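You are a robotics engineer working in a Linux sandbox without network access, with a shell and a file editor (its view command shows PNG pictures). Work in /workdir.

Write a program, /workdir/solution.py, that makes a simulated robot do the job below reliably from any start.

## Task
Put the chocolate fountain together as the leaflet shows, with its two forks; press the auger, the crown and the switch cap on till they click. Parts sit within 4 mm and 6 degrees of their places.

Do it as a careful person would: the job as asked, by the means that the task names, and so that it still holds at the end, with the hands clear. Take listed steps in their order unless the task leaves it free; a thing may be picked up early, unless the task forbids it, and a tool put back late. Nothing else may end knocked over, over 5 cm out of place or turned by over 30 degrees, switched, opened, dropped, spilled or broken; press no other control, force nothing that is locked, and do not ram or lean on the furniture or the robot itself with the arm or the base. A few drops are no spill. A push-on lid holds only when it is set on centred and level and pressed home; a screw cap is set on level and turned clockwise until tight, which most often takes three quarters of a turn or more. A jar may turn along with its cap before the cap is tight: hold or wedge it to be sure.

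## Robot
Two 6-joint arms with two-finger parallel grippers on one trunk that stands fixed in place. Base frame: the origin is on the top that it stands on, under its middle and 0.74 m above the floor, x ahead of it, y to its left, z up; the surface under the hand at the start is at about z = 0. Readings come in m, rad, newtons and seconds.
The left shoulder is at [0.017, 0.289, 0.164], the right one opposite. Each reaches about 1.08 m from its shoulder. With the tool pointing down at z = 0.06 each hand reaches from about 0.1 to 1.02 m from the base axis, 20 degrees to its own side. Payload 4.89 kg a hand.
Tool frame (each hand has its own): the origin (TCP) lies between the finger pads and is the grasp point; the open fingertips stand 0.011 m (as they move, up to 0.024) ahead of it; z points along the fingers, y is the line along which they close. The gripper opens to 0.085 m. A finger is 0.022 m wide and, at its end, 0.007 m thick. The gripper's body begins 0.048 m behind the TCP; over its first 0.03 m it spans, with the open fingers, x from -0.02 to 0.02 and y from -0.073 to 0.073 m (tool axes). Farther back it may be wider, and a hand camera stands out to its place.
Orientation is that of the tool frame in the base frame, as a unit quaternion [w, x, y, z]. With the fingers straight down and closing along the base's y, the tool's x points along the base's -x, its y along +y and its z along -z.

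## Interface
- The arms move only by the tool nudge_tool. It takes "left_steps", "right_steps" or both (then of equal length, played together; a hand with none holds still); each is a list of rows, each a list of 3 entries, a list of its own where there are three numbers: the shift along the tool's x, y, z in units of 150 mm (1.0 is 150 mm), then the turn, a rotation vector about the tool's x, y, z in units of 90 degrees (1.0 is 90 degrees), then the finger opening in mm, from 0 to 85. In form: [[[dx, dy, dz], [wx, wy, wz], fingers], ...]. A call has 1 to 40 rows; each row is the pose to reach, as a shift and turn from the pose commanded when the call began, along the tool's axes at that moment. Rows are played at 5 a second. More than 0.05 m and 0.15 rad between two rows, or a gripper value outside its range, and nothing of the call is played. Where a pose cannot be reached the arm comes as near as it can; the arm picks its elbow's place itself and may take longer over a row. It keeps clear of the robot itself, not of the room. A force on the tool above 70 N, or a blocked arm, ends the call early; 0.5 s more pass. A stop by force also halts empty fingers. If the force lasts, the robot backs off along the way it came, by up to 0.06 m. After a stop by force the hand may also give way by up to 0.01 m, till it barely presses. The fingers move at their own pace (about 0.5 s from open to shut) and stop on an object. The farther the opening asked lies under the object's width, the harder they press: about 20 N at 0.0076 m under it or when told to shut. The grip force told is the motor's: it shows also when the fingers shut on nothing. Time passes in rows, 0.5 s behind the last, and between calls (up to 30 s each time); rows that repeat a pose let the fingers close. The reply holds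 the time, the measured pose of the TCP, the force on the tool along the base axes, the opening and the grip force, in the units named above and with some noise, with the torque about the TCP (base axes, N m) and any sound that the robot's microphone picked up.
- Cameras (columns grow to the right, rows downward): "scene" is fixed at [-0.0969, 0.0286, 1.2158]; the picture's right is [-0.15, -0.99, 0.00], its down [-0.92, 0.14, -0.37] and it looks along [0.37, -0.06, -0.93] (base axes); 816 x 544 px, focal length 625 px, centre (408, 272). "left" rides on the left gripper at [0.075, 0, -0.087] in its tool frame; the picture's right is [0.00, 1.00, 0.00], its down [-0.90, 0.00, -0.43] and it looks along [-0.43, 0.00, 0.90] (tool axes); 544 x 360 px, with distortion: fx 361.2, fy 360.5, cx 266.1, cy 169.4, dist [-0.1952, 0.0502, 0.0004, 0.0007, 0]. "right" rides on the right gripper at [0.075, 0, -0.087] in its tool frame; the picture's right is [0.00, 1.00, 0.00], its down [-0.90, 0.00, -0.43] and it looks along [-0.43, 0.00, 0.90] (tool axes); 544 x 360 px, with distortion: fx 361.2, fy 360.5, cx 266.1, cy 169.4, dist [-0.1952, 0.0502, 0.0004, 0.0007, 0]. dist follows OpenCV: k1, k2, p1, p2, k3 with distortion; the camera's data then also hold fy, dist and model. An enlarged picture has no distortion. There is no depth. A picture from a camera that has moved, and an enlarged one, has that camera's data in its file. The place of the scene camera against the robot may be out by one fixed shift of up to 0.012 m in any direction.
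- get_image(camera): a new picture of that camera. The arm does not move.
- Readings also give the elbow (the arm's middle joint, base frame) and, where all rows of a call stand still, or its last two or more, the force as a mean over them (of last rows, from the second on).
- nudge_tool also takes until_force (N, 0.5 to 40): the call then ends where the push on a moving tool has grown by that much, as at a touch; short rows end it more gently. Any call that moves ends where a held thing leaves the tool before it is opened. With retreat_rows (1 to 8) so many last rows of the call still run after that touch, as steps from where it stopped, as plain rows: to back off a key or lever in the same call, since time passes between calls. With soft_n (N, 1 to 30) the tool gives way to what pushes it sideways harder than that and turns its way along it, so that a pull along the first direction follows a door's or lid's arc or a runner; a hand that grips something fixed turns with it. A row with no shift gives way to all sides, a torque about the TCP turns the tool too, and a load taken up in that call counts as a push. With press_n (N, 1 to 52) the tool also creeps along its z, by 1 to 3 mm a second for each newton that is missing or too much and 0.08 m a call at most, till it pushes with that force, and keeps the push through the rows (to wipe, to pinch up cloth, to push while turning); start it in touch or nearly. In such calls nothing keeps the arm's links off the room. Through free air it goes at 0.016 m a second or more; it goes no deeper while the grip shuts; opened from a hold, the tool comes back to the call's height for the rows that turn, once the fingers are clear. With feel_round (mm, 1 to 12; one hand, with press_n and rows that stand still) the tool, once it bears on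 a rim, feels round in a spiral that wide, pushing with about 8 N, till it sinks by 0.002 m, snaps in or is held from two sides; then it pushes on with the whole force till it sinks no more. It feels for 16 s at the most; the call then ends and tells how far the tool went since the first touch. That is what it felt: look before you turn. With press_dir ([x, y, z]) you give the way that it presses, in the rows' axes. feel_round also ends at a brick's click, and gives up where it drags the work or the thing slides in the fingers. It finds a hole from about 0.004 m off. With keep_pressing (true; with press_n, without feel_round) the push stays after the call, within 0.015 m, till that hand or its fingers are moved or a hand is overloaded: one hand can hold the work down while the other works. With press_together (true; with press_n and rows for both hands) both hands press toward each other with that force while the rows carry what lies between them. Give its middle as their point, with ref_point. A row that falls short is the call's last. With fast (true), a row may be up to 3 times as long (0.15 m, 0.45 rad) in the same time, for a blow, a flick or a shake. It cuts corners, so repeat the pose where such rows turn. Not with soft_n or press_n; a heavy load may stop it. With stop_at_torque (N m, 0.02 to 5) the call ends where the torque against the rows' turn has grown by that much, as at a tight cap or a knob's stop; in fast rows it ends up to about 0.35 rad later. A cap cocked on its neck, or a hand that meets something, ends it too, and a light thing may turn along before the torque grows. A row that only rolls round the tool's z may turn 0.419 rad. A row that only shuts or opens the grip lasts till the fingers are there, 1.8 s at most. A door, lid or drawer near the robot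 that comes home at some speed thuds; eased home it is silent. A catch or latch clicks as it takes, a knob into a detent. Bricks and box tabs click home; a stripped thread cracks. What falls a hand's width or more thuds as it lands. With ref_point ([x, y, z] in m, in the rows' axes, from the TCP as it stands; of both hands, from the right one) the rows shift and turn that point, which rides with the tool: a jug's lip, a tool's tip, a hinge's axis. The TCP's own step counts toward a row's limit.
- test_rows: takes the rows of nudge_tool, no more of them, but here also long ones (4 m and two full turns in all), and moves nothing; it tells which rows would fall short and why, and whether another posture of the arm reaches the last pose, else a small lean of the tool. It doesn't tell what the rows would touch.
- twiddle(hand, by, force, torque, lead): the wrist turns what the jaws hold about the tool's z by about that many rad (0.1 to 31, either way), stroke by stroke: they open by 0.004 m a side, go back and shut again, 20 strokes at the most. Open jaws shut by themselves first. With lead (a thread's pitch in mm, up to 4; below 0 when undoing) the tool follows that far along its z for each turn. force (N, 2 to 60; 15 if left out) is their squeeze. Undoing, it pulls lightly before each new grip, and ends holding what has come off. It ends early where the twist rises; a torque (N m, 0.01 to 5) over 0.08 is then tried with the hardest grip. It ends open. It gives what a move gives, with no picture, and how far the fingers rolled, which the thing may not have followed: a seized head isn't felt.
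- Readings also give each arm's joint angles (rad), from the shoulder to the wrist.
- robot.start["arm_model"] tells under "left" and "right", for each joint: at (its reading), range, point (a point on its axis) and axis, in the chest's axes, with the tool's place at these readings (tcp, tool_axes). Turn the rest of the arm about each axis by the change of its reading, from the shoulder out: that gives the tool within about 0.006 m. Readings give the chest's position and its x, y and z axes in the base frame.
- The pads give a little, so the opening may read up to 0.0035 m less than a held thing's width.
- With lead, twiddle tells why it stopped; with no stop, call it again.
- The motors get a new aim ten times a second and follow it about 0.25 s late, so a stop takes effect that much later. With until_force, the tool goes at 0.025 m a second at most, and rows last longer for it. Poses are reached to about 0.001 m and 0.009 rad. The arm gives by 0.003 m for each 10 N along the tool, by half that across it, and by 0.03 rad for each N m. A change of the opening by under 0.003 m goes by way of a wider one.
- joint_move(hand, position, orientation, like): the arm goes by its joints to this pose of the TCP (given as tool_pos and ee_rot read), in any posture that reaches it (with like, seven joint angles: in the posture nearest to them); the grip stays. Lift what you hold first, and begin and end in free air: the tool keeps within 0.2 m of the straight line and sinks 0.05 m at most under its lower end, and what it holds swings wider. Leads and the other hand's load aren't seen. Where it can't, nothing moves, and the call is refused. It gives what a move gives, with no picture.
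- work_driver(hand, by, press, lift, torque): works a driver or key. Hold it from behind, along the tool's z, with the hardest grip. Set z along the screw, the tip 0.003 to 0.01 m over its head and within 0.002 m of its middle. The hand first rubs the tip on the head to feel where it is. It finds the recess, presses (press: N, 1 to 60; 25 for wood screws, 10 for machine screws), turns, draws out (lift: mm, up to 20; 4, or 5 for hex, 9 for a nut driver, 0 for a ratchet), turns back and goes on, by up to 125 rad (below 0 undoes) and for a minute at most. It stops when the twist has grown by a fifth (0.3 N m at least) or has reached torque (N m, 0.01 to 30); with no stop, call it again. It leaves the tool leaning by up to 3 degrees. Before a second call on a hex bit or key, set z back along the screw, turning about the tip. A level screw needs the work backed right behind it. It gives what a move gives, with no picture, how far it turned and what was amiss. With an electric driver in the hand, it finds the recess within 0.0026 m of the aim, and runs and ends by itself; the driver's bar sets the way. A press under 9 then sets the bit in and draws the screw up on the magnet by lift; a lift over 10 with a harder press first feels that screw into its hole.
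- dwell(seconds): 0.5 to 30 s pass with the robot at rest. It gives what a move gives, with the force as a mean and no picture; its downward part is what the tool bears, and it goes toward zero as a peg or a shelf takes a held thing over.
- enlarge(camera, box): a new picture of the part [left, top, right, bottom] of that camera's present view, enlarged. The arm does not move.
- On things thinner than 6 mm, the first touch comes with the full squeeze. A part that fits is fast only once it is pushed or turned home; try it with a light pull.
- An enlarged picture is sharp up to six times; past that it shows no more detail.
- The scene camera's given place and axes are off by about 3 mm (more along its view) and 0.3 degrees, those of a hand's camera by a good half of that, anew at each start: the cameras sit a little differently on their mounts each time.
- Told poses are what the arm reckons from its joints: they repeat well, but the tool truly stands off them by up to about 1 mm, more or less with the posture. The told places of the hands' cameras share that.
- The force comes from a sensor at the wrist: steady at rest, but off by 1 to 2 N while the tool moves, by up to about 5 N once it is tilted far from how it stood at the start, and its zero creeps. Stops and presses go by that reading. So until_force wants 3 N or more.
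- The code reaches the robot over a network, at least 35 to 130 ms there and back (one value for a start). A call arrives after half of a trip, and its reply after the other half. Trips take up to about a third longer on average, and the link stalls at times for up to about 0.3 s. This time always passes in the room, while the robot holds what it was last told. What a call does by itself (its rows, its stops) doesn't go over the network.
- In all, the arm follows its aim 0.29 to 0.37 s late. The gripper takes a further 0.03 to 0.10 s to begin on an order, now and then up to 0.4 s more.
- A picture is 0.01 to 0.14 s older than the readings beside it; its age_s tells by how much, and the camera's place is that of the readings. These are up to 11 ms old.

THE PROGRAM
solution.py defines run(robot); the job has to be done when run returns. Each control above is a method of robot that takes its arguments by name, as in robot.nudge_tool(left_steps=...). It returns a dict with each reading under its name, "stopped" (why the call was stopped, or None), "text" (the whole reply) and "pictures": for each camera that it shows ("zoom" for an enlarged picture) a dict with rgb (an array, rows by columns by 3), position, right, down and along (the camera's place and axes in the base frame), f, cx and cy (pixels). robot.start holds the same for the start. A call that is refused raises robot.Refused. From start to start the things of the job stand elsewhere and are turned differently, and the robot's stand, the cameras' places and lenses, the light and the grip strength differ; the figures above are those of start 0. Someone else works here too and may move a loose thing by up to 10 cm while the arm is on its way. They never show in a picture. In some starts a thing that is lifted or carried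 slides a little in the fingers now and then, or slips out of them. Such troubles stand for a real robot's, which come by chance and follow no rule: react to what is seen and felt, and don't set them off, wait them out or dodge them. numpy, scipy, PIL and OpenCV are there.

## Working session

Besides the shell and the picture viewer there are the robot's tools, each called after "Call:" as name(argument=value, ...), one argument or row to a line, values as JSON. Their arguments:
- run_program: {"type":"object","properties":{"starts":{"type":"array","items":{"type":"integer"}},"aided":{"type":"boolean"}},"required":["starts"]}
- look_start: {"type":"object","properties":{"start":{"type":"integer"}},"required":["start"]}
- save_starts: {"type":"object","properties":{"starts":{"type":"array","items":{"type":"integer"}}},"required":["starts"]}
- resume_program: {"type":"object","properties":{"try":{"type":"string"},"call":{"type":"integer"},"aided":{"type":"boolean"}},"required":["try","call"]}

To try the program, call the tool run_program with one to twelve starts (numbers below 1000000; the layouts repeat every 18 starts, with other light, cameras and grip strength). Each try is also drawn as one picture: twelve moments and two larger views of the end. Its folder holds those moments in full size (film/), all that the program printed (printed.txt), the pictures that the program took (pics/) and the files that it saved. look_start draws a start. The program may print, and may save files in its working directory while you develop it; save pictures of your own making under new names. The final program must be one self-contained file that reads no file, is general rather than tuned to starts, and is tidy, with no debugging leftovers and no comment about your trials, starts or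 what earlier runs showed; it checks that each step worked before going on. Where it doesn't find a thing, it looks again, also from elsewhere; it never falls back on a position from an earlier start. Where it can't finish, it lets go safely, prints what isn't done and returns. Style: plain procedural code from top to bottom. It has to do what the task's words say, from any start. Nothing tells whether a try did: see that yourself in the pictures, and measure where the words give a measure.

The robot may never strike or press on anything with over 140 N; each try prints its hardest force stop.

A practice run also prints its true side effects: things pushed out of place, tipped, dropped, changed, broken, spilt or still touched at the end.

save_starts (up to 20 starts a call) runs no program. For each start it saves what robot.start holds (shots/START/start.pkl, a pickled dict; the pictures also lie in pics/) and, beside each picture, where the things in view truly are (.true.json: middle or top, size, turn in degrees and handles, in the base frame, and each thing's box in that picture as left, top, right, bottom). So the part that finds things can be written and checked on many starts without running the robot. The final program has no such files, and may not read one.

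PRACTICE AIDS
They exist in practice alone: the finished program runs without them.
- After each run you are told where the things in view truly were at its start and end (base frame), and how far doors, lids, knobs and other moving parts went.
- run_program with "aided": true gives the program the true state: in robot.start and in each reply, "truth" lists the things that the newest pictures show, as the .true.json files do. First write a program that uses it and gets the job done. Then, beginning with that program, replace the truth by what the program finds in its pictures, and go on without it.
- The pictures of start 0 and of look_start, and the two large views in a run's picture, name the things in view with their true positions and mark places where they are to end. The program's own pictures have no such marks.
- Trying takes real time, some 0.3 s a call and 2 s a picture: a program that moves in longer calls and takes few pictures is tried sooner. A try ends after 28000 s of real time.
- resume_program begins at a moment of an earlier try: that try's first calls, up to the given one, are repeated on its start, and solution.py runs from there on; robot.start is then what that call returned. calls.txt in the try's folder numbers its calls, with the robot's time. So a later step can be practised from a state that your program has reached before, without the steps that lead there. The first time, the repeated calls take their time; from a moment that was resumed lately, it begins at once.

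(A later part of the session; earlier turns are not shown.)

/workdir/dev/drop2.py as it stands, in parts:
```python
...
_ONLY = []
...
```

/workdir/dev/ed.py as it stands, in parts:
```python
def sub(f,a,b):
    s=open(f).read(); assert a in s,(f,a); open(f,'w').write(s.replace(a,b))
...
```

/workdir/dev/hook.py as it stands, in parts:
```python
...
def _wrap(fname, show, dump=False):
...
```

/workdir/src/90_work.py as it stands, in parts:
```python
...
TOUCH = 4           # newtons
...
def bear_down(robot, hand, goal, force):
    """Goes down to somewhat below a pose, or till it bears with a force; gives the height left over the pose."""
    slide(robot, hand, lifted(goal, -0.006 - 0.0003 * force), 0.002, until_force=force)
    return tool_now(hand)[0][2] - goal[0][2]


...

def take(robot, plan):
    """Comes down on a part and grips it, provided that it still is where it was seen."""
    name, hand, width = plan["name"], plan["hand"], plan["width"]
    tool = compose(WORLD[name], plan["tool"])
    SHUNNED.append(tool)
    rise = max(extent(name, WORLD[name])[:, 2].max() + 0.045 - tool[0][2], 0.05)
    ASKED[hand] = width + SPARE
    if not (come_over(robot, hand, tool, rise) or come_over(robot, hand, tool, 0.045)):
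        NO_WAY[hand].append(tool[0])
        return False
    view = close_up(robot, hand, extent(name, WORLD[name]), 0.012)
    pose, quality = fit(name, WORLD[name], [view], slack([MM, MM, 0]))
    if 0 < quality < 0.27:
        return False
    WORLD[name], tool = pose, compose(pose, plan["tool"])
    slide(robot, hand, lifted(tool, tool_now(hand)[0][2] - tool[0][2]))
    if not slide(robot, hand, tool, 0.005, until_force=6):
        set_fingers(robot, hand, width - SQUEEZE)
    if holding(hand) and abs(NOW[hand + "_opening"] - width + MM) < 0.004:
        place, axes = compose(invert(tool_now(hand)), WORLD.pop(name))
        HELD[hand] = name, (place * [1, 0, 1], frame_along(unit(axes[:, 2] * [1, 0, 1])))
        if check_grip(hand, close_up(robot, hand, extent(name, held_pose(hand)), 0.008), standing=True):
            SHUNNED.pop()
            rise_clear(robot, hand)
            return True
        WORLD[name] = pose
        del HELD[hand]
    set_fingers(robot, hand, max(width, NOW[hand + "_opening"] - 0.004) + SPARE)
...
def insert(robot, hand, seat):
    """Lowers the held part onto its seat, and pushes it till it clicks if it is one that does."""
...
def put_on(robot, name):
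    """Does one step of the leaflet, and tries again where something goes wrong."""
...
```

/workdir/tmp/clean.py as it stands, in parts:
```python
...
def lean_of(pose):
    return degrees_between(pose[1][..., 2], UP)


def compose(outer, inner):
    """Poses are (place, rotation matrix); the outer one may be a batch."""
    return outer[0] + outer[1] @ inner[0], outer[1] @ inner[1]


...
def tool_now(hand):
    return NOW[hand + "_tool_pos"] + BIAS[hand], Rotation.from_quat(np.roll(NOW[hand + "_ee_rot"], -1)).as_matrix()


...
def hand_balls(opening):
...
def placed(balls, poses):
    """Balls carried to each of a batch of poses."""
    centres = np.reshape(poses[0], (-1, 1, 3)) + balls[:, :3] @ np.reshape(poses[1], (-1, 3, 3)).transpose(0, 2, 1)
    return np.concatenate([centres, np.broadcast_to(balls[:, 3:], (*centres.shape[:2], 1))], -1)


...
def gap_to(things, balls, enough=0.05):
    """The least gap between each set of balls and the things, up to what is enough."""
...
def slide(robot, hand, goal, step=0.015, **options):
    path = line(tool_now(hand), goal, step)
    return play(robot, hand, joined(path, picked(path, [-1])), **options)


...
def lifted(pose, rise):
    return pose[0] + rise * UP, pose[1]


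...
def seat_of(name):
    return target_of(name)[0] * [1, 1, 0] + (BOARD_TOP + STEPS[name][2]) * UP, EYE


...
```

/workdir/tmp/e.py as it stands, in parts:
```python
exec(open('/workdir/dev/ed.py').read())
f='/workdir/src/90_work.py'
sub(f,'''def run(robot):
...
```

```bash
cd /workdir && grep -n "def calibrate" -B32 -A48 src/60_look.py | cut -d- -f2- ; grep -h calibrate runs/02[467]_*/log.txt | sed 's/.*calibrate #[0-9]* //' | cut -c1-110 | head -80
```

```text
        if hand not in HELD:
            mirror = np.array([1, -SIDE[hand], 1])
            set_fingers(robot, hand, WIDE_OPEN)
            for eye, target, heading in SURVEY:
                joints = solve_joints(hand, aimed((eye + shift) * mirror, target * mirror, heading * mirror[1]))[0]
                if np.isfinite(joints).all():
                    travel(robot, hand, joints)
                views.append(whole_view(robot, hand))
            park(robot, hand)
    return views


def fit_mount(hand, views):
    """Fits a camera's mount to its views of the base; gives the base's pose and the fit's quality."""
    base, freedom = WORLD["base"], slack([4 * MM, 4 * MM, 1 * MM], spin=1)
    gains, misses = [], []
    for view in views:
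        seen = climb("base", base, [view], slack(4 * MM, spin=0.7), [3 * MM, 1.5 * MM, 0.7 * MM])[0]
        seen, quality = fit("base", seen, [view], slack(1.5 * MM, spin=0.4))
        points = np.repeat([SWITCH_AT + 0.013 * UP, 0.07 * UP, -SWITCH_AT + 0.06 * UP], 2, 0)
        points, moved = base[0] + points @ base[1].T, seen[0] + points @ seen[1].T
        normals = unit(np.cross(np.tile(view["axes"][:2], (3, 1)), points - camera(view)[0]))
        weight = quality ** 2 / (0.2 * MM)
        gains.append(weight * np.c_[np.c_[normals, np.cross(points - base[0], normals)] @ freedom,
                                    mount_gains(view, points, normals)])
        misses.append(weight * np.sum((moved - points) * normals, 1))
    gains, misses = np.concatenate(gains), np.concatenate(misses)
    solution = np.linalg.solve(gains.T @ gains + np.eye(12), gains.T @ misses)
    MOUNT[hand] = solution[6:] * MOUNT_SLACK
    return fit("base", nudged(base, freedom @ solution[:6], base[0]), views, freedom, base[0], mount_of=hand)


138:def calibrate(robot, hand):
    """Measures the camera's mount, and makes this arm agree with the other on where the base is."""
    views = [close_up(robot, hand, extent("base", WORLD["base"]), 0.01)
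             for _ in stations(robot, [hand], "base", 5, 0.26, rolling=2.5)]
    base, quality = fit_mount(hand, views) if len(views) > 2 else (None, 0.0)
    if quality < 0.3:
        MOUNT[hand] = np.zeros(6)
        return
    if not CALIBRATED:
        WORLD["base"] = base[0] * [1, 1, 0] + BOARD_TOP * UP, base[1]
    BIAS[hand] = WORLD["base"][0] - base[0]
    CALIBRATED.append(hand)


def refine(name, pose, views, shift):
    """The best fit near a pose, with its rating and the share of its outline that lies on edges."""
    lean = 2.5 if height(name) > 0.1 else 7
    for freedom in (slack(shift, lean, 0, pose[1]), slack(1.5 * MM, lean / 2, 0, pose[1])):
        pose = climb(name, pose, views, freedom, [2 * MM, 1 * MM, 0.5 * MM])[0]
    pose, quality = fit(name, pose, views, slack(1.5 * MM, lean / 2, 0, pose[1]))
    return (pose[0], frame_along(pose[1][:, 2])), rate(name, picked(pose, None), views, 0.7 * MM)[0], quality


def with_axis(name, pose, axis):
    """The pose turned about the part's middle till it has this axis."""
    return middle(name, pose) - axis * height(name) / 2, frame_along(axis)


def shows_hole(cap, views):
    """Whether the cap's upper face has the dark hole of its underside."""
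    rings = middle("cap", cap) + height("cap") / 2 * UP + axes_at(90, 12) * [[[1.5 * MM]], [[8 * MM]]]
    shown = [np.median(sample(view["log"], *project(view, rings)[:2]), (1, 2)) for view in views]
    return np.median(np.diff(shown)) > 0.5


def identify(name, views):
    """The pose that explains close pictures of a part best, with its rating and quality."""
    def worth(entry):
        return (entry[1] + entry[2]) * likelihood(name, entry[0])

    found = search(name, views, sum(resting_ways(name), []), near_spots(middle(name, WORLD[name]), 0.018, 0.003))
    fits = [refine(name, pose, views, 2.5 * MM) for pose in [WORLD[name]] + [pose for _, pose in found[:4]]]
    best = max(fits, key=worth)
    if lean_of(best[0]) > 60:
        end_for_end = with_axis(name, best[0], best[0][1][:, 2] * [-1, -1, 1])
        best = max(best, refine(name, end_for_end, views, 4 * MM), key=worth)
    axis = best[0][1][:, 2]
    if name == "cap" and abs(axis[2]) > 0.9 and shows_hole(best[0], views) != (axis[2] < 0):
        best = refine(name, with_axis(name, best[0], -axis), views, 1.5 * MM)
left mount [ 0.5  1.3  1.3 -0.1  0.   0.3] bias [ 0.   0.  -0.4] base [282.4  40.3  15. ] t0.0 base q0.70 d[0.
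right mount [ 0.3 -0.5  1.2 -3.9  0.2 -0.5] bias [-0.1  0.7 -1. ] base [282.4  40.3  15. ] t0.0 base q0.74 d[-
left mount [-0.8  0.7  0.4  0.8  2.2 -0.1] bias [ 0.   0.  -0.4] base [332.9  39.4  15. ] t0.0 base q0.70 d[0.
right mount [ 0.3  1.4  3.1 -1.4 -0.8 -0.7] bias [-0.9 -0.8 -1. ] base [332.9  39.4  15. ] t0.0 base q0.74 d[ 
left mount [-0.9  0.5  2.1  1.2 -0.4 -0.4] bias [ 0.   0.  -0.5] base [333.7  39.8  15. ] t0.0 base q0.64 d[ 0
right mount [ 0.3  1.2  0.8 -0.7 -0.2 -0.7] bias [-0.1 -1.  -0.8] base [333.7  39.8  15. ] t0.0 base q0.73 d[-
left mount [-0.6  2.1 -2.3 -0.9  2.6  3.3] bias [ 0.   0.  -0.5] base [332.1  39.2  15. ] t0.0 base q0.72 d[-0
right mount [ 0.8 -0.4  2.9 -0.7 -2.   2.9] bias [-1.1  0.7 -1.9] base [332.1  39.2  15. ] t0.0 base q0.65 d[0
left mount [-1.1 -0.5 -1.6 -0.1  1.8  1.3] bias [0.  0.  0.1] base [333.  -59.2  15. ] t0.0 base q0.76 d[0. 0.
right mount [-0.1  0.3 -0.7 -0.8  1.3  2. ] bias [ 0.3  0.5 -0.9] base [333.  -59.2  15. ] t0.0 base q0.62 d[-
left mount [-0.7  0.2  2.9 -0.3  2.2  2. ] bias [ 0.   0.  -0.3] base [332.8  40.8  15. ] t0.0 base q0.75 d[-0
right mount [-1.1  0.6 -1.1 -2.1 -0.2 -0.1] bias [ 0.6  0.8 -0.9] base [332.8  40.8  15. ] t0.0 base q0.73 d[0
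left mount [ 0.2 -2.1  2.2  1.7  3.   0.2] bias [ 0.   0.  -1.1] base [333.5  -9.3  15. ] t0.0 base q0.73 d[0.
right mount [ 0.4 -0.1 -0.5  0.2  2.5  0.5] bias [-0.1 -0.3 -1. ] base [333.5  -9.3  15. ] t0.0 base q0.73 d[ 
left mount [-1.8  0.8  2.1 -4.1 -0.1 -0.1] bias [ 0.   0.  -0.4] base [332.5  39.5  15. ] t0.0 base q0.70 d[-0
right mount [ 1.6  0.8 -3.8 -2.2  4.4  0.1] bias [-1.2 -0.3 -0.9] base [332.5  39.5  15. ] t0.0 base q0.73 d[-
left mount [-0.6  1.6  0.8 -1.3  1.5 -0.4] bias [ 0.   0.  -0.5] base [333.1  40.9  15. ] t0.0 base q0.60 d[ 0
right mount [ 0.7  0.2  1.9 -3.4  0.9 -0.5] bias [ 0.4  0.4 -1.6] base [333.1  40.9  15. ] t0.0 base q0.74 d[0
left mount [-0.   0.8  2.9  0.4  3.7 -0. ] bias [ 0.   0.  -0.5] base [332.5 -60.3  15. ] t0.0 base q0.72 d[0.
right mount [ 1.2  0.2 -0.8 -2.9  1.6  0.2] bias [-0.7 -0.9 -1.2] base [332.5 -60.3  15. ] t0.0 base q0.74 d[ 
left mount [ 0.3 -1.5  1.1 -2.1  2.2 -0.3] bias [ 0.   0.  -0.3] base [331.8 -60.5  15. ] t0.0 base q0.75 d[-0
right mount [-0.9  2.5  0.2 -5.9 -0.2  0. ] bias [-0.6  0.2 -1. ] base [331.8 -60.5  15. ] t0.0 base q0.67 d[-
left mount [-0.5 -3.1  0.2 -1.1  0.5  2. ] bias [ 0.   0.  -0.7] base [333.9 -59.7  15. ] t0.0 base q0.73 d[-0
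right mount [1.8 0.8 3.6 0.5 1.4 2.2] bias [ 1.  -0.5 -1.4] base [333.9 -59.7  15. ] t0.0 base q0.74 d[0.  0.1
left mount [ 0.2  0.1  0.5 -0.2  2.2 -1.4] bias [ 0.   0.  -0.4] base [283.4  -9.9  15. ] t0.0 base q0.68 d[0.
right mount [ 1.3  0.8  1.8 -1.7  0.6  1.9] bias [ 0.6 -0.7 -1.1] base [283.4  -9.9  15. ] t0.0 base q0.70 d[-
left mount [-0.2 -0.7 -0.3  0.1  1.4 -1.8] bias [0.  0.  0.2] base [332.2  40.5  15. ] t0.0 base q0.69 d[ 0.  
right mount [-1.  -1.2  0.7 -0.2  0.5 -0.2] bias [-0.5 -0.1 -1.2] base [332.2  40.5  15. ] t0.0 base q0.76 d[ 
left mount [ 0.2 -1.1  4.  -4.2  0.9 -0.9] bias [ 0.   0.  -0.2] base [332.9  41.   15. ] t0.0 base q0.73 d[ 0
right mount [ 2.8  0.3  2.4 -2.2  4.1  1.4] bias [-0.3  0.6 -0.6] base [332.9  41.   15. ] t0.0 base q0.68 d[-
left mount [-0.2  0.6 -3.   0.4  2.2 -0.5] bias [ 0.   0.  -0.2] base [332.  -59.7  15. ] t0.0 base q0.74 d[ 0
right mount [-0.7  0.3 -2.3  2.3 -3.5  1.2] bias [-0.3  0.6 -1.2] base [332.  -59.7  15. ] t0.0 base q0.74 d[0
left mount [-0.3  0.4  2.8  0.3  1.3  0.6] bias [ 0.   0.  -0.7] base [283.1  39.2  15. ] t0.0 base q0.67 d[0.
right mount [-0.6 -0.  -0.5 -3.5 -1.8  0.1] bias [-0.2 -0.6 -1.4] base [283.1  39.2  15. ] t0.0 base q0.73 d[-
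left mount [ 1.5 -1.7  0.8  2.2 -0.2  1.4] bias [ 0.   0.  -0.4] base [332.4  40.3  15. ] t0.0 base q0.73 d[-0
right mount [-1.2  1.6  0.4 -0.3 -0.4  0. ] bias [ 0.1  0.4 -1.6] base [332.4  40.3  15. ] t0.0 base q0.62 d[-
left mount [ 1.2  0.1 -0.4  0.6 -0.5  1.1] bias [0.  0.  0.1] base [333.1  40.3  15. ] t0.0 base q0.63 d[ 0.  
right mount [ 0.8 -0.2  1.6 -0.3  2.2  0.4] bias [ 0.6 -0.2 -1.6] base [333.1  40.3  15. ] t0.0 base q0.71 d[0
left mount [ 0.   1.1  2.6 -0.1 -0.8  0.5] bias [ 0.   0.  -0.4] base [332.2  39.5  15. ] t0.0 base q0.70 d[0.
right mount [ 0.  -1.3 -2.8 -0.1 -2.7  0.1] bias [-0.8  0.1 -1. ] base [332.2  39.5  15. ] t0.0 base q0.72 d[0
left mount [ 0.7  0.2 -2.  -1.2  2.9 -0.2] bias [ 0.   0.  -0.6] base [332.8  90.7  15. ] t0.0 base q0.63 d[0.
right mount [ 1.   0.9  1.4 -2.5 -0.4  1.1] bias [ 0.  -0.1 -0.9] base [332.8  90.7  15. ] t0.0 base q0.71 d[-
left mount [-0.5 -1.9  0.2 -0.9  2.6 -0.2] bias [ 0.   0.  -0.8] base [282.9  39.5  15. ] t0.0 base q0.64 d[0.
right mount [-0.7  0.4 -0.6 -2.  -2.1 -2. ] bias [ 0.3 -0.5 -1.5] base [282.9  39.5  15. ] t0.0 base q0.71 d[-
left mount [ 1.2 -0.8 -2.6 -0.2  2.5 -0.1] bias [ 0.   0.  -0.2] base [333.4 -60.5  15. ] t0.0 base q0.66 d[-0
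right mount [ 1.4  0.7 -0.8  0.7  0.7 -0.6] bias [-0.1 -0.5 -1.6] base [333.4 -60.5  15. ] t0.0 base q0.61 d[-
left mount [-0.1  0.3  1.7 -1.9 -1.   0.4] bias [ 0.   0.  -0.3] base [333.1  40.1  15. ] t0.0 base q0.70 d[0.
right mount [ 0.7 -0.5 -0.3  0.7 -0.8  0.7] bias [-0.3 -0.5 -0.8] base [333.1  40.1  15. ] t0.0 base q0.68 d[0
left mount [ 1.6  0.1  0.3 -4.7 -0.1 -0.3] bias [0. 0. 0.] base [334.  -10.7  15. ] t0.0 base q0.73 d[0.1 0.1 
right mount [-0.4 -0.5 -1.1 -1.  -1.7 -0.7] bias [ 0.3 -1.  -1.1] base [334.  -10.7  15. ] t0.0 base q0.75 d[-
left mount [ 0.6  0.1 -0.3 -2.4  2.2 -0.9] bias [ 0.   0.  -0.1] base [333.6  40.1  15. ] t0.0 base q0.71 d[-0
right mount [ 1.5  0.1  4.1 -1.3  1.5 -0.5] bias [ 0.5 -0.7 -1.3] base [333.6  40.1  15. ] t0.0 base q0.73 d[-
left mount [-0.3 -1.5 -1.6 -1.   2.4  0.1] bias [ 0.   0.  -0.1] base [332.   39.8  15. ] t0.0 base q0.67 d[0.
right mount [ 4.6 -0.7 -0.2  1.3 -0.2  1.1] bias [-0.8  0.2 -1. ] base [332.   39.8  15. ] t0.0 base q0.69 d[0
left mount [-1.4  1.7  0.3  2.2  3.1  3.3] bias [ 0.   0.  -0.5] base [333.6 -60.5  15. ] t0.0 base q0.62 d[-0
right mount [ 1.2  0.5  2.9 -0.1 -1.7  0. ] bias [-0.4 -0.4 -0.6] base [333.6 -60.5  15. ] t0.0 base q0.72 d[-
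left mount [ 0.4 -0.4 -0.1 -2.3  0.7  1.2] bias [ 0.   0.  -0.8] base [333.3 -60.5  15. ] t0.0 base q0.66 d[-0
right mount [ 0.8 -1.7 -1.4 -0.9 -1.3 -0.4] bias [-0.5  0.1 -1. ] base [333.3 -60.5  15. ] t0.0 base q0.71 d[-
left mount [ 0.4  1.6  0.4 -2.  -0.7 -0.3] bias [ 0.   0.  -0.3] base [332.8 -59.1  15. ] t0.0 base q0.72 d[-0
right mount [ 1.6 -0.5  0.4  1.   0.   3.1] bias [-0.5 -0.2 -0.5] base [332.8 -59.1  15. ] t0.0 base q0.75 d[-
left mount [-0.6  1.9  1.3 -4.4  0.8 -0. ] bias [ 0.   0.  -0.7] base [283.3  -8.8  15. ] t0.0 base q0.75 d[ 0
right mount [-0.4 -0.6  3.3  1.6  2.8  0.7] bias [ 0.4 -0.1 -1. ] base [283.3  -8.8  15. ] t0.0 base q0.71 d[ 
left mount [ 0.4 -0.9  4.3  0.7  2.2  3.1] bias [ 0.   0.  -0.3] base [332.   40.4  15. ] t0.0 base q0.72 d[0.
right mount [ 2.8  2.6 -3.1  0.4 -0.8 -0.1] bias [ 0.3 -0.  -0.2] base [332.   40.4  15. ] t0.0 base q0.73 d[ 
left mount [-0.6 -0.5  2.  -1.8  3.4 -1.3] bias [ 0.   0.  -0.4] base [332.8  39.6  15. ] t0.0 base q0.72 d[ 0
right mount [ 1.1  0.7  2.6 -1.2  0.1  0.9] bias [-0.  -0.7 -2.3] base [332.8  39.6  15. ] t0.0 base q0.72 d[0
left mount [ 0.3 -0.6  3.8  1.5  5.1  0.3] bias [ 0.   0.  -0.2] base [333.3 -60.5  15. ] t0.0 base q0.67 d[-0
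right mount [ 1.2  1.   0.4 -0.3 -1.3  0.3] bias [-1.1 -0.1 -1. ] base [333.3 -60.5  15. ] t0.0 base q0.74 d[-
left mount [ 1.7  1.1 -0.1  1.5  3.   0.9] bias [0. 0. 0.] base [332.4  91.2  15. ] t0.0 base q0.61 d[ 0.  0. 
right mount [ 1.1 -1.3 -0.6 -1.1  0.7 -2. ] bias [-0.1  0.8 -1.9] base [332.4  91.2  15. ] t0.0 base q0.72 d[-
left mount [-1.4  1.5  2.  -1.7 -2.  -0. ] bias [ 0.   0.  -0.2] base [283.3  40.   15. ] t0.0 base q0.56 d[-0
right mount [ 1.5  0.9  1.3 -1.9  1.5 -0.3] bias [ 0.6 -0.6 -1.2] base [283.3  40.   15. ] t0.0 base q0.68 d[0
```

```bash
cd /workdir && sed -n 75,135p src/20_robot.py; grep -n "^def gap_to" -A22 src/*.py | cut -d- -f3- | head -60; cat dev/drop2.py dev/mk.sh dev/only.py dev/ed.py
```

```text
def tip_reach(opening):
    """How far the fingertips stand ahead of the TCP."""
    return np.sqrt(0.0575 ** 2 - (opening / 2 - 0.0057) ** 2) - 0.0331


def finger_balls(opening):
    """The finger on the tool's +y side, as balls (x, y, z, radius) in mm."""
    face, tip = opening / 2 / MM, tip_reach(opening) / MM
    joint, pivot = np.array([face + 7.5, tip - 44.5]), np.array([13.2, -77.5])
    swing = 0.57 - np.arcsin((joint[0] - pivot[0]) / 57.5)
    crank = np.array([30.6, -83.5]) + 30 * np.array([np.cos(swing), np.sin(swing)])
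    balls = [(x, face + 3.75, tip - 3.75 - 6 * k, 3.75) for x in (-7.3, 0, 7.3) for k in range(6)]
    balls += [(x, face + y, tip, 0) for x in (-11, -5.5, 0, 5.5, 11) for y in (0, 7.5)]
    balls += [(x, face, tip - z, 0) for x in (-11, 11) for z in (6, 12, 18)]
    balls += [(x, face + 9.5, tip - 10 - 8 * k, 4.7) for x in (-6, 6) for k in range(4)]
    balls += [(x, *at, 6) for x in (-13.5, -4.5, 4.5, 13.5) for at in np.linspace(joint, pivot, 7)]
    balls += [(x, *at, 8.5) for x in (-10, 0, 10) for at in np.linspace(joint + [15, -5], crank, 5)]
    return np.array(balls) * MM


@lru_cache(None)
def hand_balls(opening):
    balls = [(x, y, z, r) for x in (-7, 7) for y, z, r in ((-14, -59, 12), (0, -58, 12), (14, -59, 12),
                                                         (-26, -75, 14), (26, -75, 14))]
    balls += [(27 * np.cos(a), 27 * np.sin(a), -102, 11) for a in np.arange(8) * np.pi / 4]
    balls += [(0, 0, -128, 39), (0, 0, -160, 41), (0, 0, -195, 41), (-40, 0, -88, 20), (-40, 0, -104, 20),
              (77, 0, -92, 21), (52, 0, -105, 12)]
    finger = finger_balls(opening)
    return np.r_[finger, finger * [1, -1, 1, 1], np.array(balls) * MM]


@lru_cache(None)
def part_balls(name):
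    """Points on the outside of a part, in its own frame."""
    corners = PROFILES[PIECES[name][0][0]][:, :2]
    points = []
    for start, end in zip(corners, np.roll(corners, -1, 0)):
        for r, z in np.linspace(start, end, 1 + int(np.linalg.norm(end - start) / 0.02), endpoint=False):
            if r >= 0.6 * corners[:, 0].max() or z in (0, corners[:, 1].max()):
                angles = np.linspace(0, 2 * np.pi, 6 + int(r / 0.003), endpoint=False)
                points += [(r * np.cos(a), r * np.sin(a), z, 0) for a in angles]
    return np.array(points)


def placed(balls, poses):
    """Balls carried to each of a batch of poses."""
    centres = np.reshape(poses[0], (-1, 1, 3)) + balls[:, :3] @ np.reshape(poses[1], (-1, 3, 3)).transpose(0, 2, 1)
    return np.concatenate([centres, np.broadcast_to(balls[:, 3:], (*centres.shape[:2], 1))], -1)


def arm_balls(hand, joints):
    """The links, from the foot (balls 0-2) by the shoulder (3-13) and the elbow (14-23) to the wrist."""
    inward, elbow, wrist, link, (_, axes) = arm_frames(hand, joints)
    foot = ARM_FOOT[hand] + 0 * elbow
    knuckle = wrist + WRIST_OFFSET * inward
    balls = [(foot - drop * UP, size) for drop, size in ((0.14, 0.077), (0.07, 0.064), (0, 0.064))]
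    balls += [(foot + offset * inward, size) for offset, size in ((0.07, 0.062), (0.12, 0.064), (0.162, 0.07))]
    balls += [(foot + share * (elbow - foot) + 0.138 * inward, 0.052) for share in np.linspace(0.11, 0.89, 8)]
    balls += [(elbow + offset * inward, 0.062) for offset in (0.15, 0.08, 0.015)]
    balls += [(elbow + share * (wrist - elbow) + 0.007 * inward, 0.043) for share in np.linspace(0.15, 0.88, 7)]
    balls += [(wrist + offset * inward, 0.045) for offset in (-0.01, 0.06, WRIST_OFFSET)]
src/20_robot.py:183:def gap_to(things, balls, enough=0.05):
    """The least gap between each set of balls and the things, up to what is enough."""
    gaps = np.full(len(balls), enough)
    centres = balls[..., :3].mean(1)
    reach = (np.linalg.norm(balls[..., :3] - centres[:, None], axis=-1) + balls[..., 3]).max(1)
    for name, pose in things.items():
        near = np.flatnonzero(distance_to(name, pose, centres) - reach < gaps)
        gap = distance_to(name, pose, balls[near, :, :3]) - balls[near, :, 3]
        gaps[near] = np.minimum(gaps[near], gap.min(1))
    return gaps


def world_without(*names):
    return {name: pose for name, pose in WORLD.items() if name not in names}


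def gap_between_arms(hand, joints, other_joints, load=None):
    arms = (hand, joints, load), (OTHER[hand], other_joints, HELD.get(OTHER[hand]))
    return ball_gap(*(np.concatenate([arm_balls(side, angles), hull_balls(side, angles, held)], 1)
                      for side, angles, held in arms))


def arm_gap(hand, joints, load=None):

src/30_motion.py:176:def gap_to_parked(hand, joints):
    """How far an arm that reaches toward the other one stays from it, when that is parked as well as can be."""
    gaps = np.ones(len(joints))
    near = np.linalg.norm(tool_poses(hand, joints)[0] - ARM_FOOT[OTHER[hand]], axis=1) < 0.42
    if near.any():
        gaps[near] = np.max([gap_between_arms(hand, joints[near], place) for place in parking_places(OTHER[hand])], 0)
    return gaps


def room_left(hand, postures, other_joints):
    """The gap between the arms along a way; its end counts most, as the rest of it can bend."""
    gaps = gap_between_arms(hand, postures, other_joints, HELD.get(hand))
    return min(gaps[0], max(gaps.min(), 0.04 + gaps.min() / 10))


def make_way(robot, hand, goal):
    """Parks the other arm where it leaves room for the way to these joint angles, unless it does already."""
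    other, postures = OTHER[hand], joint_line([goal, joints_now(hand)])[::4]
    staying = room_left(hand, postures, joints_now(other))
    if staying < 0.07:
        places = parking_places(other)
        rooms = np.array([room_left(hand, postures, place) for place in places])
        best = np.argmax(np.minimum(rooms, 0.15) - 0.0003 * np.arange(len(rooms)))

# ===== development: lets parts go on purpose near the fountain, to practise the recovery =====
_ORDER = list(STEPS)
_DROPS = []
_RNG = []
_ONLY = []
_run1 = run
def run(robot):
    seed = int(np.asarray(robot.start['pictures']['scene']['rgb'], np.int64).sum()) % 100003
    _RNG.append(np.random.default_rng(seed))
    first = int(_RNG[0].integers(0, 9))
    _DROPS.extend(n for n in _ORDER[first:] if _RNG[0].uniform() < 0.7 or n == _ORDER[first])
    if _ONLY: _DROPS[:] = _ONLY
    _log('DROPS', _DROPS)
    _run1(robot)
_play0 = play
_CARRY = []
_carry0 = carry
def carry(robot, hand, goal, rise):
    _CARRY.append(np.linalg.norm(goal[0] - seat_of(HELD[hand][0])[0]) < 0.001)
    try: return _carry0(robot, hand, goal, rise)
    finally: _CARRY.pop()
def play(robot, hand, poses, **options):
    if _CARRY and _CARRY[-1] and hand in HELD and HELD[hand][0] in _DROPS:
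        name = HELD[hand][0]; _DROPS.remove(name)
        mids = middle(name, compose(poses, HELD[hand][1]))
        d = np.linalg.norm((mids - seat_of(name)[0])[:, :2], axis=1)
        want = _RNG[0].uniform(0.02, 0.06) if name == 'cap' or 'fork' in name else _RNG[0].uniform(0.02, 0.09)
        k = min(max(int(np.argmax(d < want)) - 1, 0), len(d) - 1)
        rows = rows_to(hand, picked(poses, slice(0, min(k + 2, 38))))
        rows += [list(rows[-1]), list(rows[-1])]
        for r in rows[k:]: r[2] = min(NOW[hand + '_opening'] * 1000 + 12, 85)
        _log('INJECTED DROP', name, (mids[k] * 1000).round(), 'd %.0f' % (d[k] * 1000))
        nudge(robot, hand, rows); slide(robot, hand, lifted(tool_now(hand), 0.02)); set_fingers(robot, hand, ASKED[hand])
        return 'dropped'
    return _play0(robot, hand, poses, **options)
_TN = {'basin': 'fountain basin', 'tower': 'fountain tower', 'crown': 'fountain crown', 'cap': 'switch cap', 'green fork': 'dipping fork', 'yellow fork': 'dipping fork'}
_TRUTH = {}
_whole0 = whole_view
def whole_view(robot, hand):
    r = robot.get_image(camera=hand)
    t = r.get('truth') or []
    if isinstance(t, dict): t = t.get('things', [x for v in t.values() for x in (v['things'] if isinstance(v, dict) else v)])
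    for x in t: _TRUTH.setdefault(x['name'], []).append(x)
    return view_from(hand, r['pictures'][hand])
_look0 = look_round
def look_round(robot, name, on_things):
    _TRUTH.clear(); _look0(robot, name, on_things)
    _log('TRUTH', name, {(tuple(x['centre']), x.get('tilt')) for x in _TRUTH.get(_TN.get(name, name), [])})
_locate0 = locate
SURVEY_SHIFTS = SURVEY_SHIFTS
_LOST = []
def locate(robot, name):
    global SURVEY_SHIFTS
    keep = SURVEY_SHIFTS; SURVEY_SHIFTS = keep[:2]
    try: return _locate0(robot, name)
    finally: SURVEY_SHIFTS = keep
class _Enough(Exception): pass
_next0 = next_plan
_TRIES = []
def next_plan(name):
    _TRIES.append(name)
    if _TRIES.count(name) > 5: raise _Enough()
    return _next0(name)
_put0 = put_on
def put_on(robot, name):
    try: return _put0(robot, name)
    except _Enough: _log('GAVE UP', name); return False
#!/bin/bash
cd /workdir; cat src/*.py dev/hook.py "$@" > solution.py; python3 -m py_compile solution.py && rm -rf __pycache__
_ONLY[:] = ['cap', 'basin', 'auger', 'tower']
_put1 = put_on
def put_on(robot, name):
    return name != 'large tier' and _put1(robot, name)
_run2 = run
def run(robot):
    seed = int(np.asarray(robot.start['pictures']['scene']['rgb'], np.int64).sum()) % 4
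    if seed: _ONLY.remove('basin')
    if seed == 3: _ONLY.remove('cap')
    _run2(robot)
def sub(f,a,b):
    s=open(f).read(); assert a in s,(f,a); open(f,'w').write(s.replace(a,b))
def redef(f,name,new):
    import re
    s=open(f).read()
    m=re.search(r'^(@lru_cache\(None\)\n)?def '+name+r'\(.*?(?=^(def |@lru|# ----|[A-Z_]+ = )|\Z)',s,re.S|re.M); assert m,(f,name)
    open(f,'w').write(s[:m.start()]+(new.strip('\n')+'\n\n\n' if new else '')+s[m.end():])
```

```bash
cd /workdir && python3 - <<'E'
import sys; sys.path.insert(0,'dev')
from ed import sub
f='src/90_work.py'
sub(f,'''def take(robot, plan):
''','''def ground_error(robot, hand, tool):
    """How much higher than reckoned the fingertips meet the ground, felt under a grasp that comes close to it."""
    balls = placed(hand_balls(round(ASKED[hand], 3)), tool)
    clear = gap_to({name: WORLD[name] for name in ("table", "board")}, balls)[0]
    return np.clip(bear_down(robot, hand, lifted(tool, -clear), TOUCH), -0.003, 0.003) if clear < 0.006 else 0.0


def take(robot, plan):
''')
sub(f,'''    slide(robot, hand, lifted(tool, tool_now(hand)[0][2] - tool[0][2]))
    if not slide''','''    slide(robot, hand, lifted(tool, tool_now(hand)[0][2] - tool[0][2]))
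    if "fork" in name and lean_of(pose) > 45:
        WORLD[name] = lifted(pose, ground_error(robot, hand, tool))
        tool = compose(WORLD[name], plan["tool"])
    if not slide''')
E
cat > dev/forks.py <<'E'
_ONLY[:] = ['green fork', 'yellow fork']
def assemble(robot):
    for name in ('basin', 'green fork', 'yellow fork'):
        if put_on(robot, name):
            WORLD[name] = seat_of(name); MOUNTED.append(name)
_wrap('ground_error', lambda r, *a: 'GROUND %s %.1f' % (a[1], r * 1000))
E
dev/mk.sh dev/drop2.py dev/forks.py
```

```text
(no output)
```

Call:
run_program(
  starts=[160,143,145,147,151,152,155,158],
  aided=true,
)

```text
start 160: the program ran to its end; ended at 1043 s after 534 calls; force stops 0; side effects: none; picture: runs/031_start160/film.png
truly, at the start (base frame, m): fountain basin middle [0.309, 0.384, 0.032], turned -98.0 degrees; fountain tower middle [0.477, 0.408, 0.08], turned -115.0 degrees; middle tier middle [0.451, 0.21, 0.031], turned -90.0 degrees; small tier middle [0.467, -0.369, 0.016], turned 108.0 degrees; dipping fork middle [0.379, -0.23, 0.075], turned -90.0 degrees; dipping fork middle [0.429, -0.29, 0.075], turned -90.0 degrees; auger middle [0.468, -0.205, 0.078], turned -90.0 degrees; fountain crown middle [0.491, -0.275, 0.027], turned 77.0 degrees; switch cap middle [0.354, -0.179, 0.024], turned 10.0 degrees; fountain leaflet middle [0.645, 0.057, 0.133], turned -90.0 degrees; fountain base middle [0.333, 0.04, 0.056], turned -90.0 degrees; walnut board middle [0.353, 0.04, 0.033], turned -90.0 degrees
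truly, at the end (base frame, m): fountain basin middle [0.333, 0.04, 0.09], turned -99.0 degrees; fountain tower middle [0.477, 0.408, 0.08], turned -115.0 degrees; large tier middle [0.167, -0.198, 0.026], turned 144.0 degrees; middle tier middle [0.451, 0.21, 0.031], turned -90.0 degrees; small tier middle [0.467, -0.369, 0.016], turned 108.0 degrees; dipping fork middle [0.31, -0.067, 0.089], turned 31.0 degrees; dipping fork middle [0.357, -0.066, 0.089], turned -25.0 degrees; auger middle [0.468, -0.205, 0.078], turned -90.0 degrees; fountain crown middle [0.491, -0.275, 0.027], turned 77.0 degrees; switch cap middle [0.365, -0.2, 0.024], turned 10.0 degrees
Not put on: cap, auger, tower, large tier, middle tier, small tier, crown

start 143: the program ran to its end; ended at 856 s after 448 calls; force stops 0; side effects: cf fork green on the floor; picture: runs/031_start143/film.png
truly, at the start (base frame, m): fountain basin middle [0.243, 0.276, 0.032], turned 18.0 degrees; fountain tower middle [0.537, 0.264, 0.065], turned 75.0 degrees; middle tier middle [0.451, 0.153, 0.031], turned 110.0 degrees; small tier middle [0.443, -0.22, 0.031], turned -90.0 degrees; dipping fork middle [0.379, -0.33, 0.075], turned -90.0 degrees; dipping fork middle [0.43, -0.39, 0.075], turned -90.0 degrees; auger middle [0.468, -0.305, 0.078], turned -90.0 degrees; fountain crown middle [0.369, -0.403, 0.027], turned -78.0 degrees; switch cap middle [0.176, -0.029, 0.009], turned 105.0 degrees; fountain leaflet middle [0.638, -0.135, 0.133], turned -93.0 degrees; fountain base middle [0.333, -0.06, 0.056], turned -90.0 degrees; walnut board middle [0.353, -0.06, 0.033], turned -90.0 degrees
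truly, at the end (base frame, m): fountain basin middle [0.333, -0.06, 0.09], turned 18.0 degrees; fountain tower middle [0.537, 0.264, 0.065], turned 75.0 degrees; large tier middle [0.162, -0.276, 0.026], turned -118.0 degrees; middle tier middle [0.451, 0.153, 0.031], turned 110.0 degrees; small tier middle [0.443, -0.22, 0.031], turned -90.0 degrees; dipping fork middle [0.356, -0.168, 0.089], turned -62.0 degrees; auger middle [0.468, -0.305, 0.078], turned -90.0 degrees; fountain crown middle [0.369, -0.403, 0.027], turned -78.0 degrees; switch cap middle [0.176, -0.029, 0.009], turned 105.0 degrees
Not put on: cap, auger, tower, large tier, middle tier, small tier, crown, green fork

start 145: the program ran to its end; ended at 772 s after 396 calls; force stops 0; side effects: none; picture: runs/031_start145/film.png
truly, at the start (base frame, m): fountain basin middle [0.239, 0.285, 0.032], turned 175.0 degrees; fountain tower middle [0.458, 0.287, 0.08], turned -80.0 degrees; large tier middle [0.263, -0.255, 0.031], turned 33.0 degrees; middle tier middle [0.47, 0.174, 0.031], turned 90.0 degrees; small tier middle [0.557, -0.249, 0.016], turned 43.0 degrees; dipping fork middle [0.379, -0.23, 0.075], turned -90.0 degrees; dipping fork middle [0.429, -0.29, 0.075], turned -90.0 degrees; auger middle [0.468, -0.205, 0.078], turned -90.0 degrees; fountain crown middle [0.491, 0.015, 0.027], turned -14.0 degrees; switch cap middle [0.369, -0.129, 0.024], turned -141.0 degrees; fountain leaflet middle [0.641, 0.035, 0.133], turned -88.0 degrees; fountain base middle [0.333, 0.04, 0.056], turned -90.0 degrees; walnut board middle [0.353, 0.04, 0.033], turned -90.0 degrees
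truly, at the end (base frame, m): fountain basin middle [0.333, 0.039, 0.09], turned 175.0 degrees; fountain tower middle [0.458, 0.287, 0.08], turned -80.0 degrees; large tier middle [0.263, -0.255, 0.031], turned 33.0 degrees; middle tier middle [0.47, 0.174, 0.031], turned 90.0 degrees; small tier middle [0.557, -0.249, 0.016], turned 43.0 degrees; dipping fork middle [0.308, -0.069, 0.089], turned 135.0 degrees; dipping fork middle [0.357, -0.067, 0.089], turned -9.0 degrees; auger middle [0.468, -0.205, 0.078], turned -90.0 degrees; fountain crown middle [0.491, 0.015, 0.027], turned -14.0 degrees; switch cap middle [0.369, -0.142, 0.024], turned -155.0 degrees
Not put on: cap, auger, tower, large tier, middle tier, small tier, crown

start 147: the program ran to its end; ended at 632 s after 306 calls; force stops 0; side effects: none; picture: runs/031_start147/film.png
truly, at the start (base frame, m): fountain basin middle [0.342, 0.388, 0.032], turned -93.0 degrees; fountain tower middle [0.479, 0.378, 0.08], turned 17.0 degrees; large tier middle [0.259, -0.252, 0.031], turned 98.0 degrees; middle tier middle [0.451, 0.21, 0.031], turned -90.0 degrees; small tier middle [0.514, -0.332, 0.025], turned 174.0 degrees; dipping fork middle [0.379, -0.23, 0.075], turned -90.0 degrees; dipping fork middle [0.429, -0.29, 0.075], turned -90.0 degrees; auger middle [0.468, -0.205, 0.078], turned -90.0 degrees; fountain crown middle [0.483, -0.059, 0.027], turned 165.0 degrees; switch cap middle [0.236, 0.235, 0.024], turned 144.0 degrees; fountain leaflet middle [0.639, 0.12, 0.133], turned -93.0 degrees; fountain base middle [0.333, 0.04, 0.056], turned -90.0 degrees; walnut board middle [0.353, 0.04, 0.033], turned -90.0 degrees
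truly, at the end (base frame, m): fountain basin middle [0.333, 0.04, 0.09], turned -93.0 degrees; fountain tower middle [0.479, 0.378, 0.08], turned 17.0 degrees; large tier middle [0.259, -0.252, 0.031], turned 98.0 degrees; middle tier middle [0.451, 0.21, 0.031], turned -90.0 degrees; small tier middle [0.514, -0.332, 0.025], turned 174.0 degrees; dipping fork middle [0.308, -0.068, 0.089], turned 70.0 degrees; dipping fork middle [0.357, -0.068, 0.089], turned 33.0 degrees; auger middle [0.468, -0.205, 0.078], turned -90.0 degrees; fountain crown middle [0.483, -0.059, 0.027], turned 165.0 degrees; switch cap middle [0.236, 0.235, 0.024], turned 144.0 degrees
Not put on: cap, auger, tower, large tier, middle tier, small tier, crown

start 151: the program ran to its end; ended at 879 s after 470 calls; force stops 0; side effects: none; picture: runs/031_start151/film.png
truly, at the start (base frame, m): fountain basin middle [0.232, 0.316, 0.032], turned 10.0 degrees; fountain tower middle [0.423, 0.34, 0.08], turned -109.0 degrees; large tier middle [0.262, -0.277, 0.031], turned -15.0 degrees; middle tier middle [0.451, 0.21, 0.031], turned -90.0 degrees; small tier middle [0.477, -0.044, 0.031], turned -149.0 degrees; dipping fork middle [0.379, -0.23, 0.075], turned -90.0 degrees; dipping fork middle [0.429, -0.29, 0.075], turned -90.0 degrees; auger middle [0.468, -0.205, 0.078], turned -90.0 degrees; fountain crown middle [0.21, 0.044, 0.027], turned -94.0 degrees; switch cap middle [0.212, -0.019, 0.024], turned -159.0 degrees; fountain leaflet middle [0.64, 0.04, 0.133], turned -90.0 degrees; fountain base middle [0.333, 0.04, 0.056], turned -90.0 degrees; walnut board middle [0.353, 0.04, 0.033], turned -90.0 degrees
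truly, at the end (base frame, m): fountain basin middle [0.332, 0.04, 0.09], turned 10.0 degrees; fountain tower middle [0.423, 0.34, 0.08], turned -109.0 degrees; large tier middle [0.262, -0.277, 0.031], turned -15.0 degrees; middle tier middle [0.451, 0.21, 0.031], turned -90.0 degrees; small tier middle [0.477, -0.044, 0.031], turned -149.0 degrees; dipping fork middle [0.308, -0.069, 0.089], turned -40.0 degrees; dipping fork middle [0.356, -0.068, 0.089], turned 177.0 degrees; auger middle [0.468, -0.205, 0.078], turned -90.0 degrees; fountain crown middle [0.21, 0.044, 0.027], turned -94.0 degrees; switch cap middle [0.212, -0.019, 0.024], turned -159.0 degrees
Not put on: cap, auger, tower, large tier, middle tier, small tier, crown

start 152: the program ran to its end; ended at 866 s after 446 calls; force stops 0; side effects: none; picture: runs/031_start152/film.png
truly, at the start (base frame, m): fountain basin middle [0.263, 0.299, 0.032], turned 160.0 degrees; fountain tower middle [0.418, 0.262, 0.08], turned 144.0 degrees; large tier middle [0.197, -0.281, 0.031], turned -20.0 degrees; middle tier middle [0.544, 0.294, 0.025], turned -130.0 degrees; small tier middle [0.443, -0.17, 0.031], turned -90.0 degrees; dipping fork middle [0.379, -0.28, 0.075], turned -90.0 degrees; dipping fork middle [0.429, -0.34, 0.075], turned -90.0 degrees; auger middle [0.468, -0.255, 0.078], turned -90.0 degrees; fountain crown middle [0.465, 0.016, 0.027], turned -105.0 degrees; fountain leaflet middle [0.641, -0.082, 0.133], turned -89.0 degrees; fountain base middle [0.333, -0.01, 0.056], turned -90.0 degrees; walnut board middle [0.353, -0.01, 0.033], turned -90.0 degrees
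truly, at the end (base frame, m): fountain basin middle [0.333, -0.01, 0.09], turned 160.0 degrees; fountain tower middle [0.418, 0.262, 0.08], turned 144.0 degrees; large tier middle [0.197, -0.281, 0.031], turned -21.0 degrees; middle tier middle [0.544, 0.294, 0.025], turned -130.0 degrees; small tier middle [0.272, 0.232, 0.031], turned -94.0 degrees; dipping fork middle [0.309, -0.117, 0.089], turned 119.0 degrees; dipping fork middle [0.473, -0.17, 0.021], turned 176.0 degrees; auger middle [0.468, -0.255, 0.078], turned -90.0 degrees; fountain crown middle [0.465, 0.016, 0.027], turned -105.0 degrees; switch cap middle [0.173, -0.066, 0.009], turned -137.0 degrees
Not put on: cap, auger, tower, large tier, middle tier, small tier, crown, yellow fork

start 155: the program ran to its end; ended at 799 s after 469 calls; force stops 0; side effects: none; picture: runs/031_start155/film.png
truly, at the start (base frame, m): fountain basin middle [0.226, 0.265, 0.032], turned -64.0 degrees; fountain tower middle [0.451, 0.286, 0.08], turned 28.0 degrees; large tier middle [0.168, -0.107, 0.027], turned -93.0 degrees; middle tier middle [0.446, 0.177, 0.031], turned 10.0 degrees; small tier middle [0.522, -0.427, 0.025], turned 121.0 degrees; dipping fork middle [0.379, -0.33, 0.075], turned -90.0 degrees; dipping fork middle [0.429, -0.39, 0.075], turned -90.0 degrees; auger middle [0.468, -0.305, 0.078], turned -90.0 degrees; fountain crown middle [0.482, -0.082, 0.027], turned -23.0 degrees; switch cap middle [0.507, 0.032, 0.024], turned -165.0 degrees; fountain leaflet middle [0.636, -0.074, 0.133], turned -90.0 degrees; fountain base middle [0.333, -0.06, 0.056], turned -90.0 degrees; walnut board middle [0.353, -0.06, 0.033], turned -90.0 degrees
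truly, at the end (base frame, m): fountain basin middle [0.332, -0.06, 0.09], turned -63.0 degrees; fountain tower middle [0.451, 0.286, 0.08], turned 28.0 degrees; large tier middle [0.168, -0.107, 0.027], turned -93.0 degrees; middle tier middle [0.446, 0.177, 0.031], turned 10.0 degrees; small tier middle [0.522, -0.427, 0.025], turned 121.0 degrees; dipping fork middle [0.171, -0.399, 0.014], turned 83.0 degrees; dipping fork middle [0.532, -0.249, 0.006], turned -1.0 degrees; auger middle [0.468, -0.305, 0.078], turned -90.0 degrees; fountain crown middle [0.482, -0.082, 0.027], turned -23.0 degrees; switch cap middle [0.507, 0.032, 0.024], turned -165.0 degrees
Not put on: cap, auger, tower, large tier, middle tier, small tier, crown, green fork, yellow fork

start 158: the program ran to its end; ended at 915 s after 425 calls; force stops 0; side effects: none; picture: runs/031_start158/film.png
truly, at the start (base frame, m): fountain basin middle [0.181, 0.243, 0.032], turned -69.0 degrees; fountain tower middle [0.395, 0.33, 0.08], turned -103.0 degrees; large tier middle [0.125, -0.188, 0.028], turned -4.0 degrees; middle tier middle [0.401, 0.16, 0.031], turned -90.0 degrees; small tier middle [0.393, -0.17, 0.031], turned -90.0 degrees; dipping fork middle [0.329, -0.28, 0.075], turned -90.0 degrees; dipping fork middle [0.379, -0.34, 0.075], turned -90.0 degrees; auger middle [0.418, -0.255, 0.078], turned -90.0 degrees; fountain crown middle [0.13, -0.054, 0.02], turned -118.0 degrees; switch cap middle [0.442, 0.255, 0.024], turned 84.0 degrees; fountain leaflet middle [0.589, -0.032, 0.133], turned -94.0 degrees; fountain base middle [0.283, -0.01, 0.056], turned -90.0 degrees; walnut board middle [0.303, -0.01, 0.033], turned -90.0 degrees
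truly, at the end (base frame, m): fountain basin middle [0.283, -0.01, 0.09], turned -70.0 degrees; fountain tower middle [0.395, 0.33, 0.08], turned -103.0 degrees; large tier middle [0.125, -0.188, 0.028], turned -4.0 degrees; middle tier middle [0.401, 0.16, 0.031], turned -90.0 degrees; small tier middle [0.24, 0.232, 0.031], turned -90.0 degrees; dipping fork middle [0.26, -0.117, 0.089], turned 40.0 degrees; dipping fork middle [0.308, -0.117, 0.089], turned -131.0 degrees; auger middle [0.418, -0.255, 0.078], turned -90.0 degrees; fountain crown middle [0.13, -0.054, 0.02], turned -118.0 degrees; switch cap middle [0.442, 0.255, 0.024], turned 84.0 degrees
Not put on: cap, auger, tower, large tier, middle tier, small tier, crown
```

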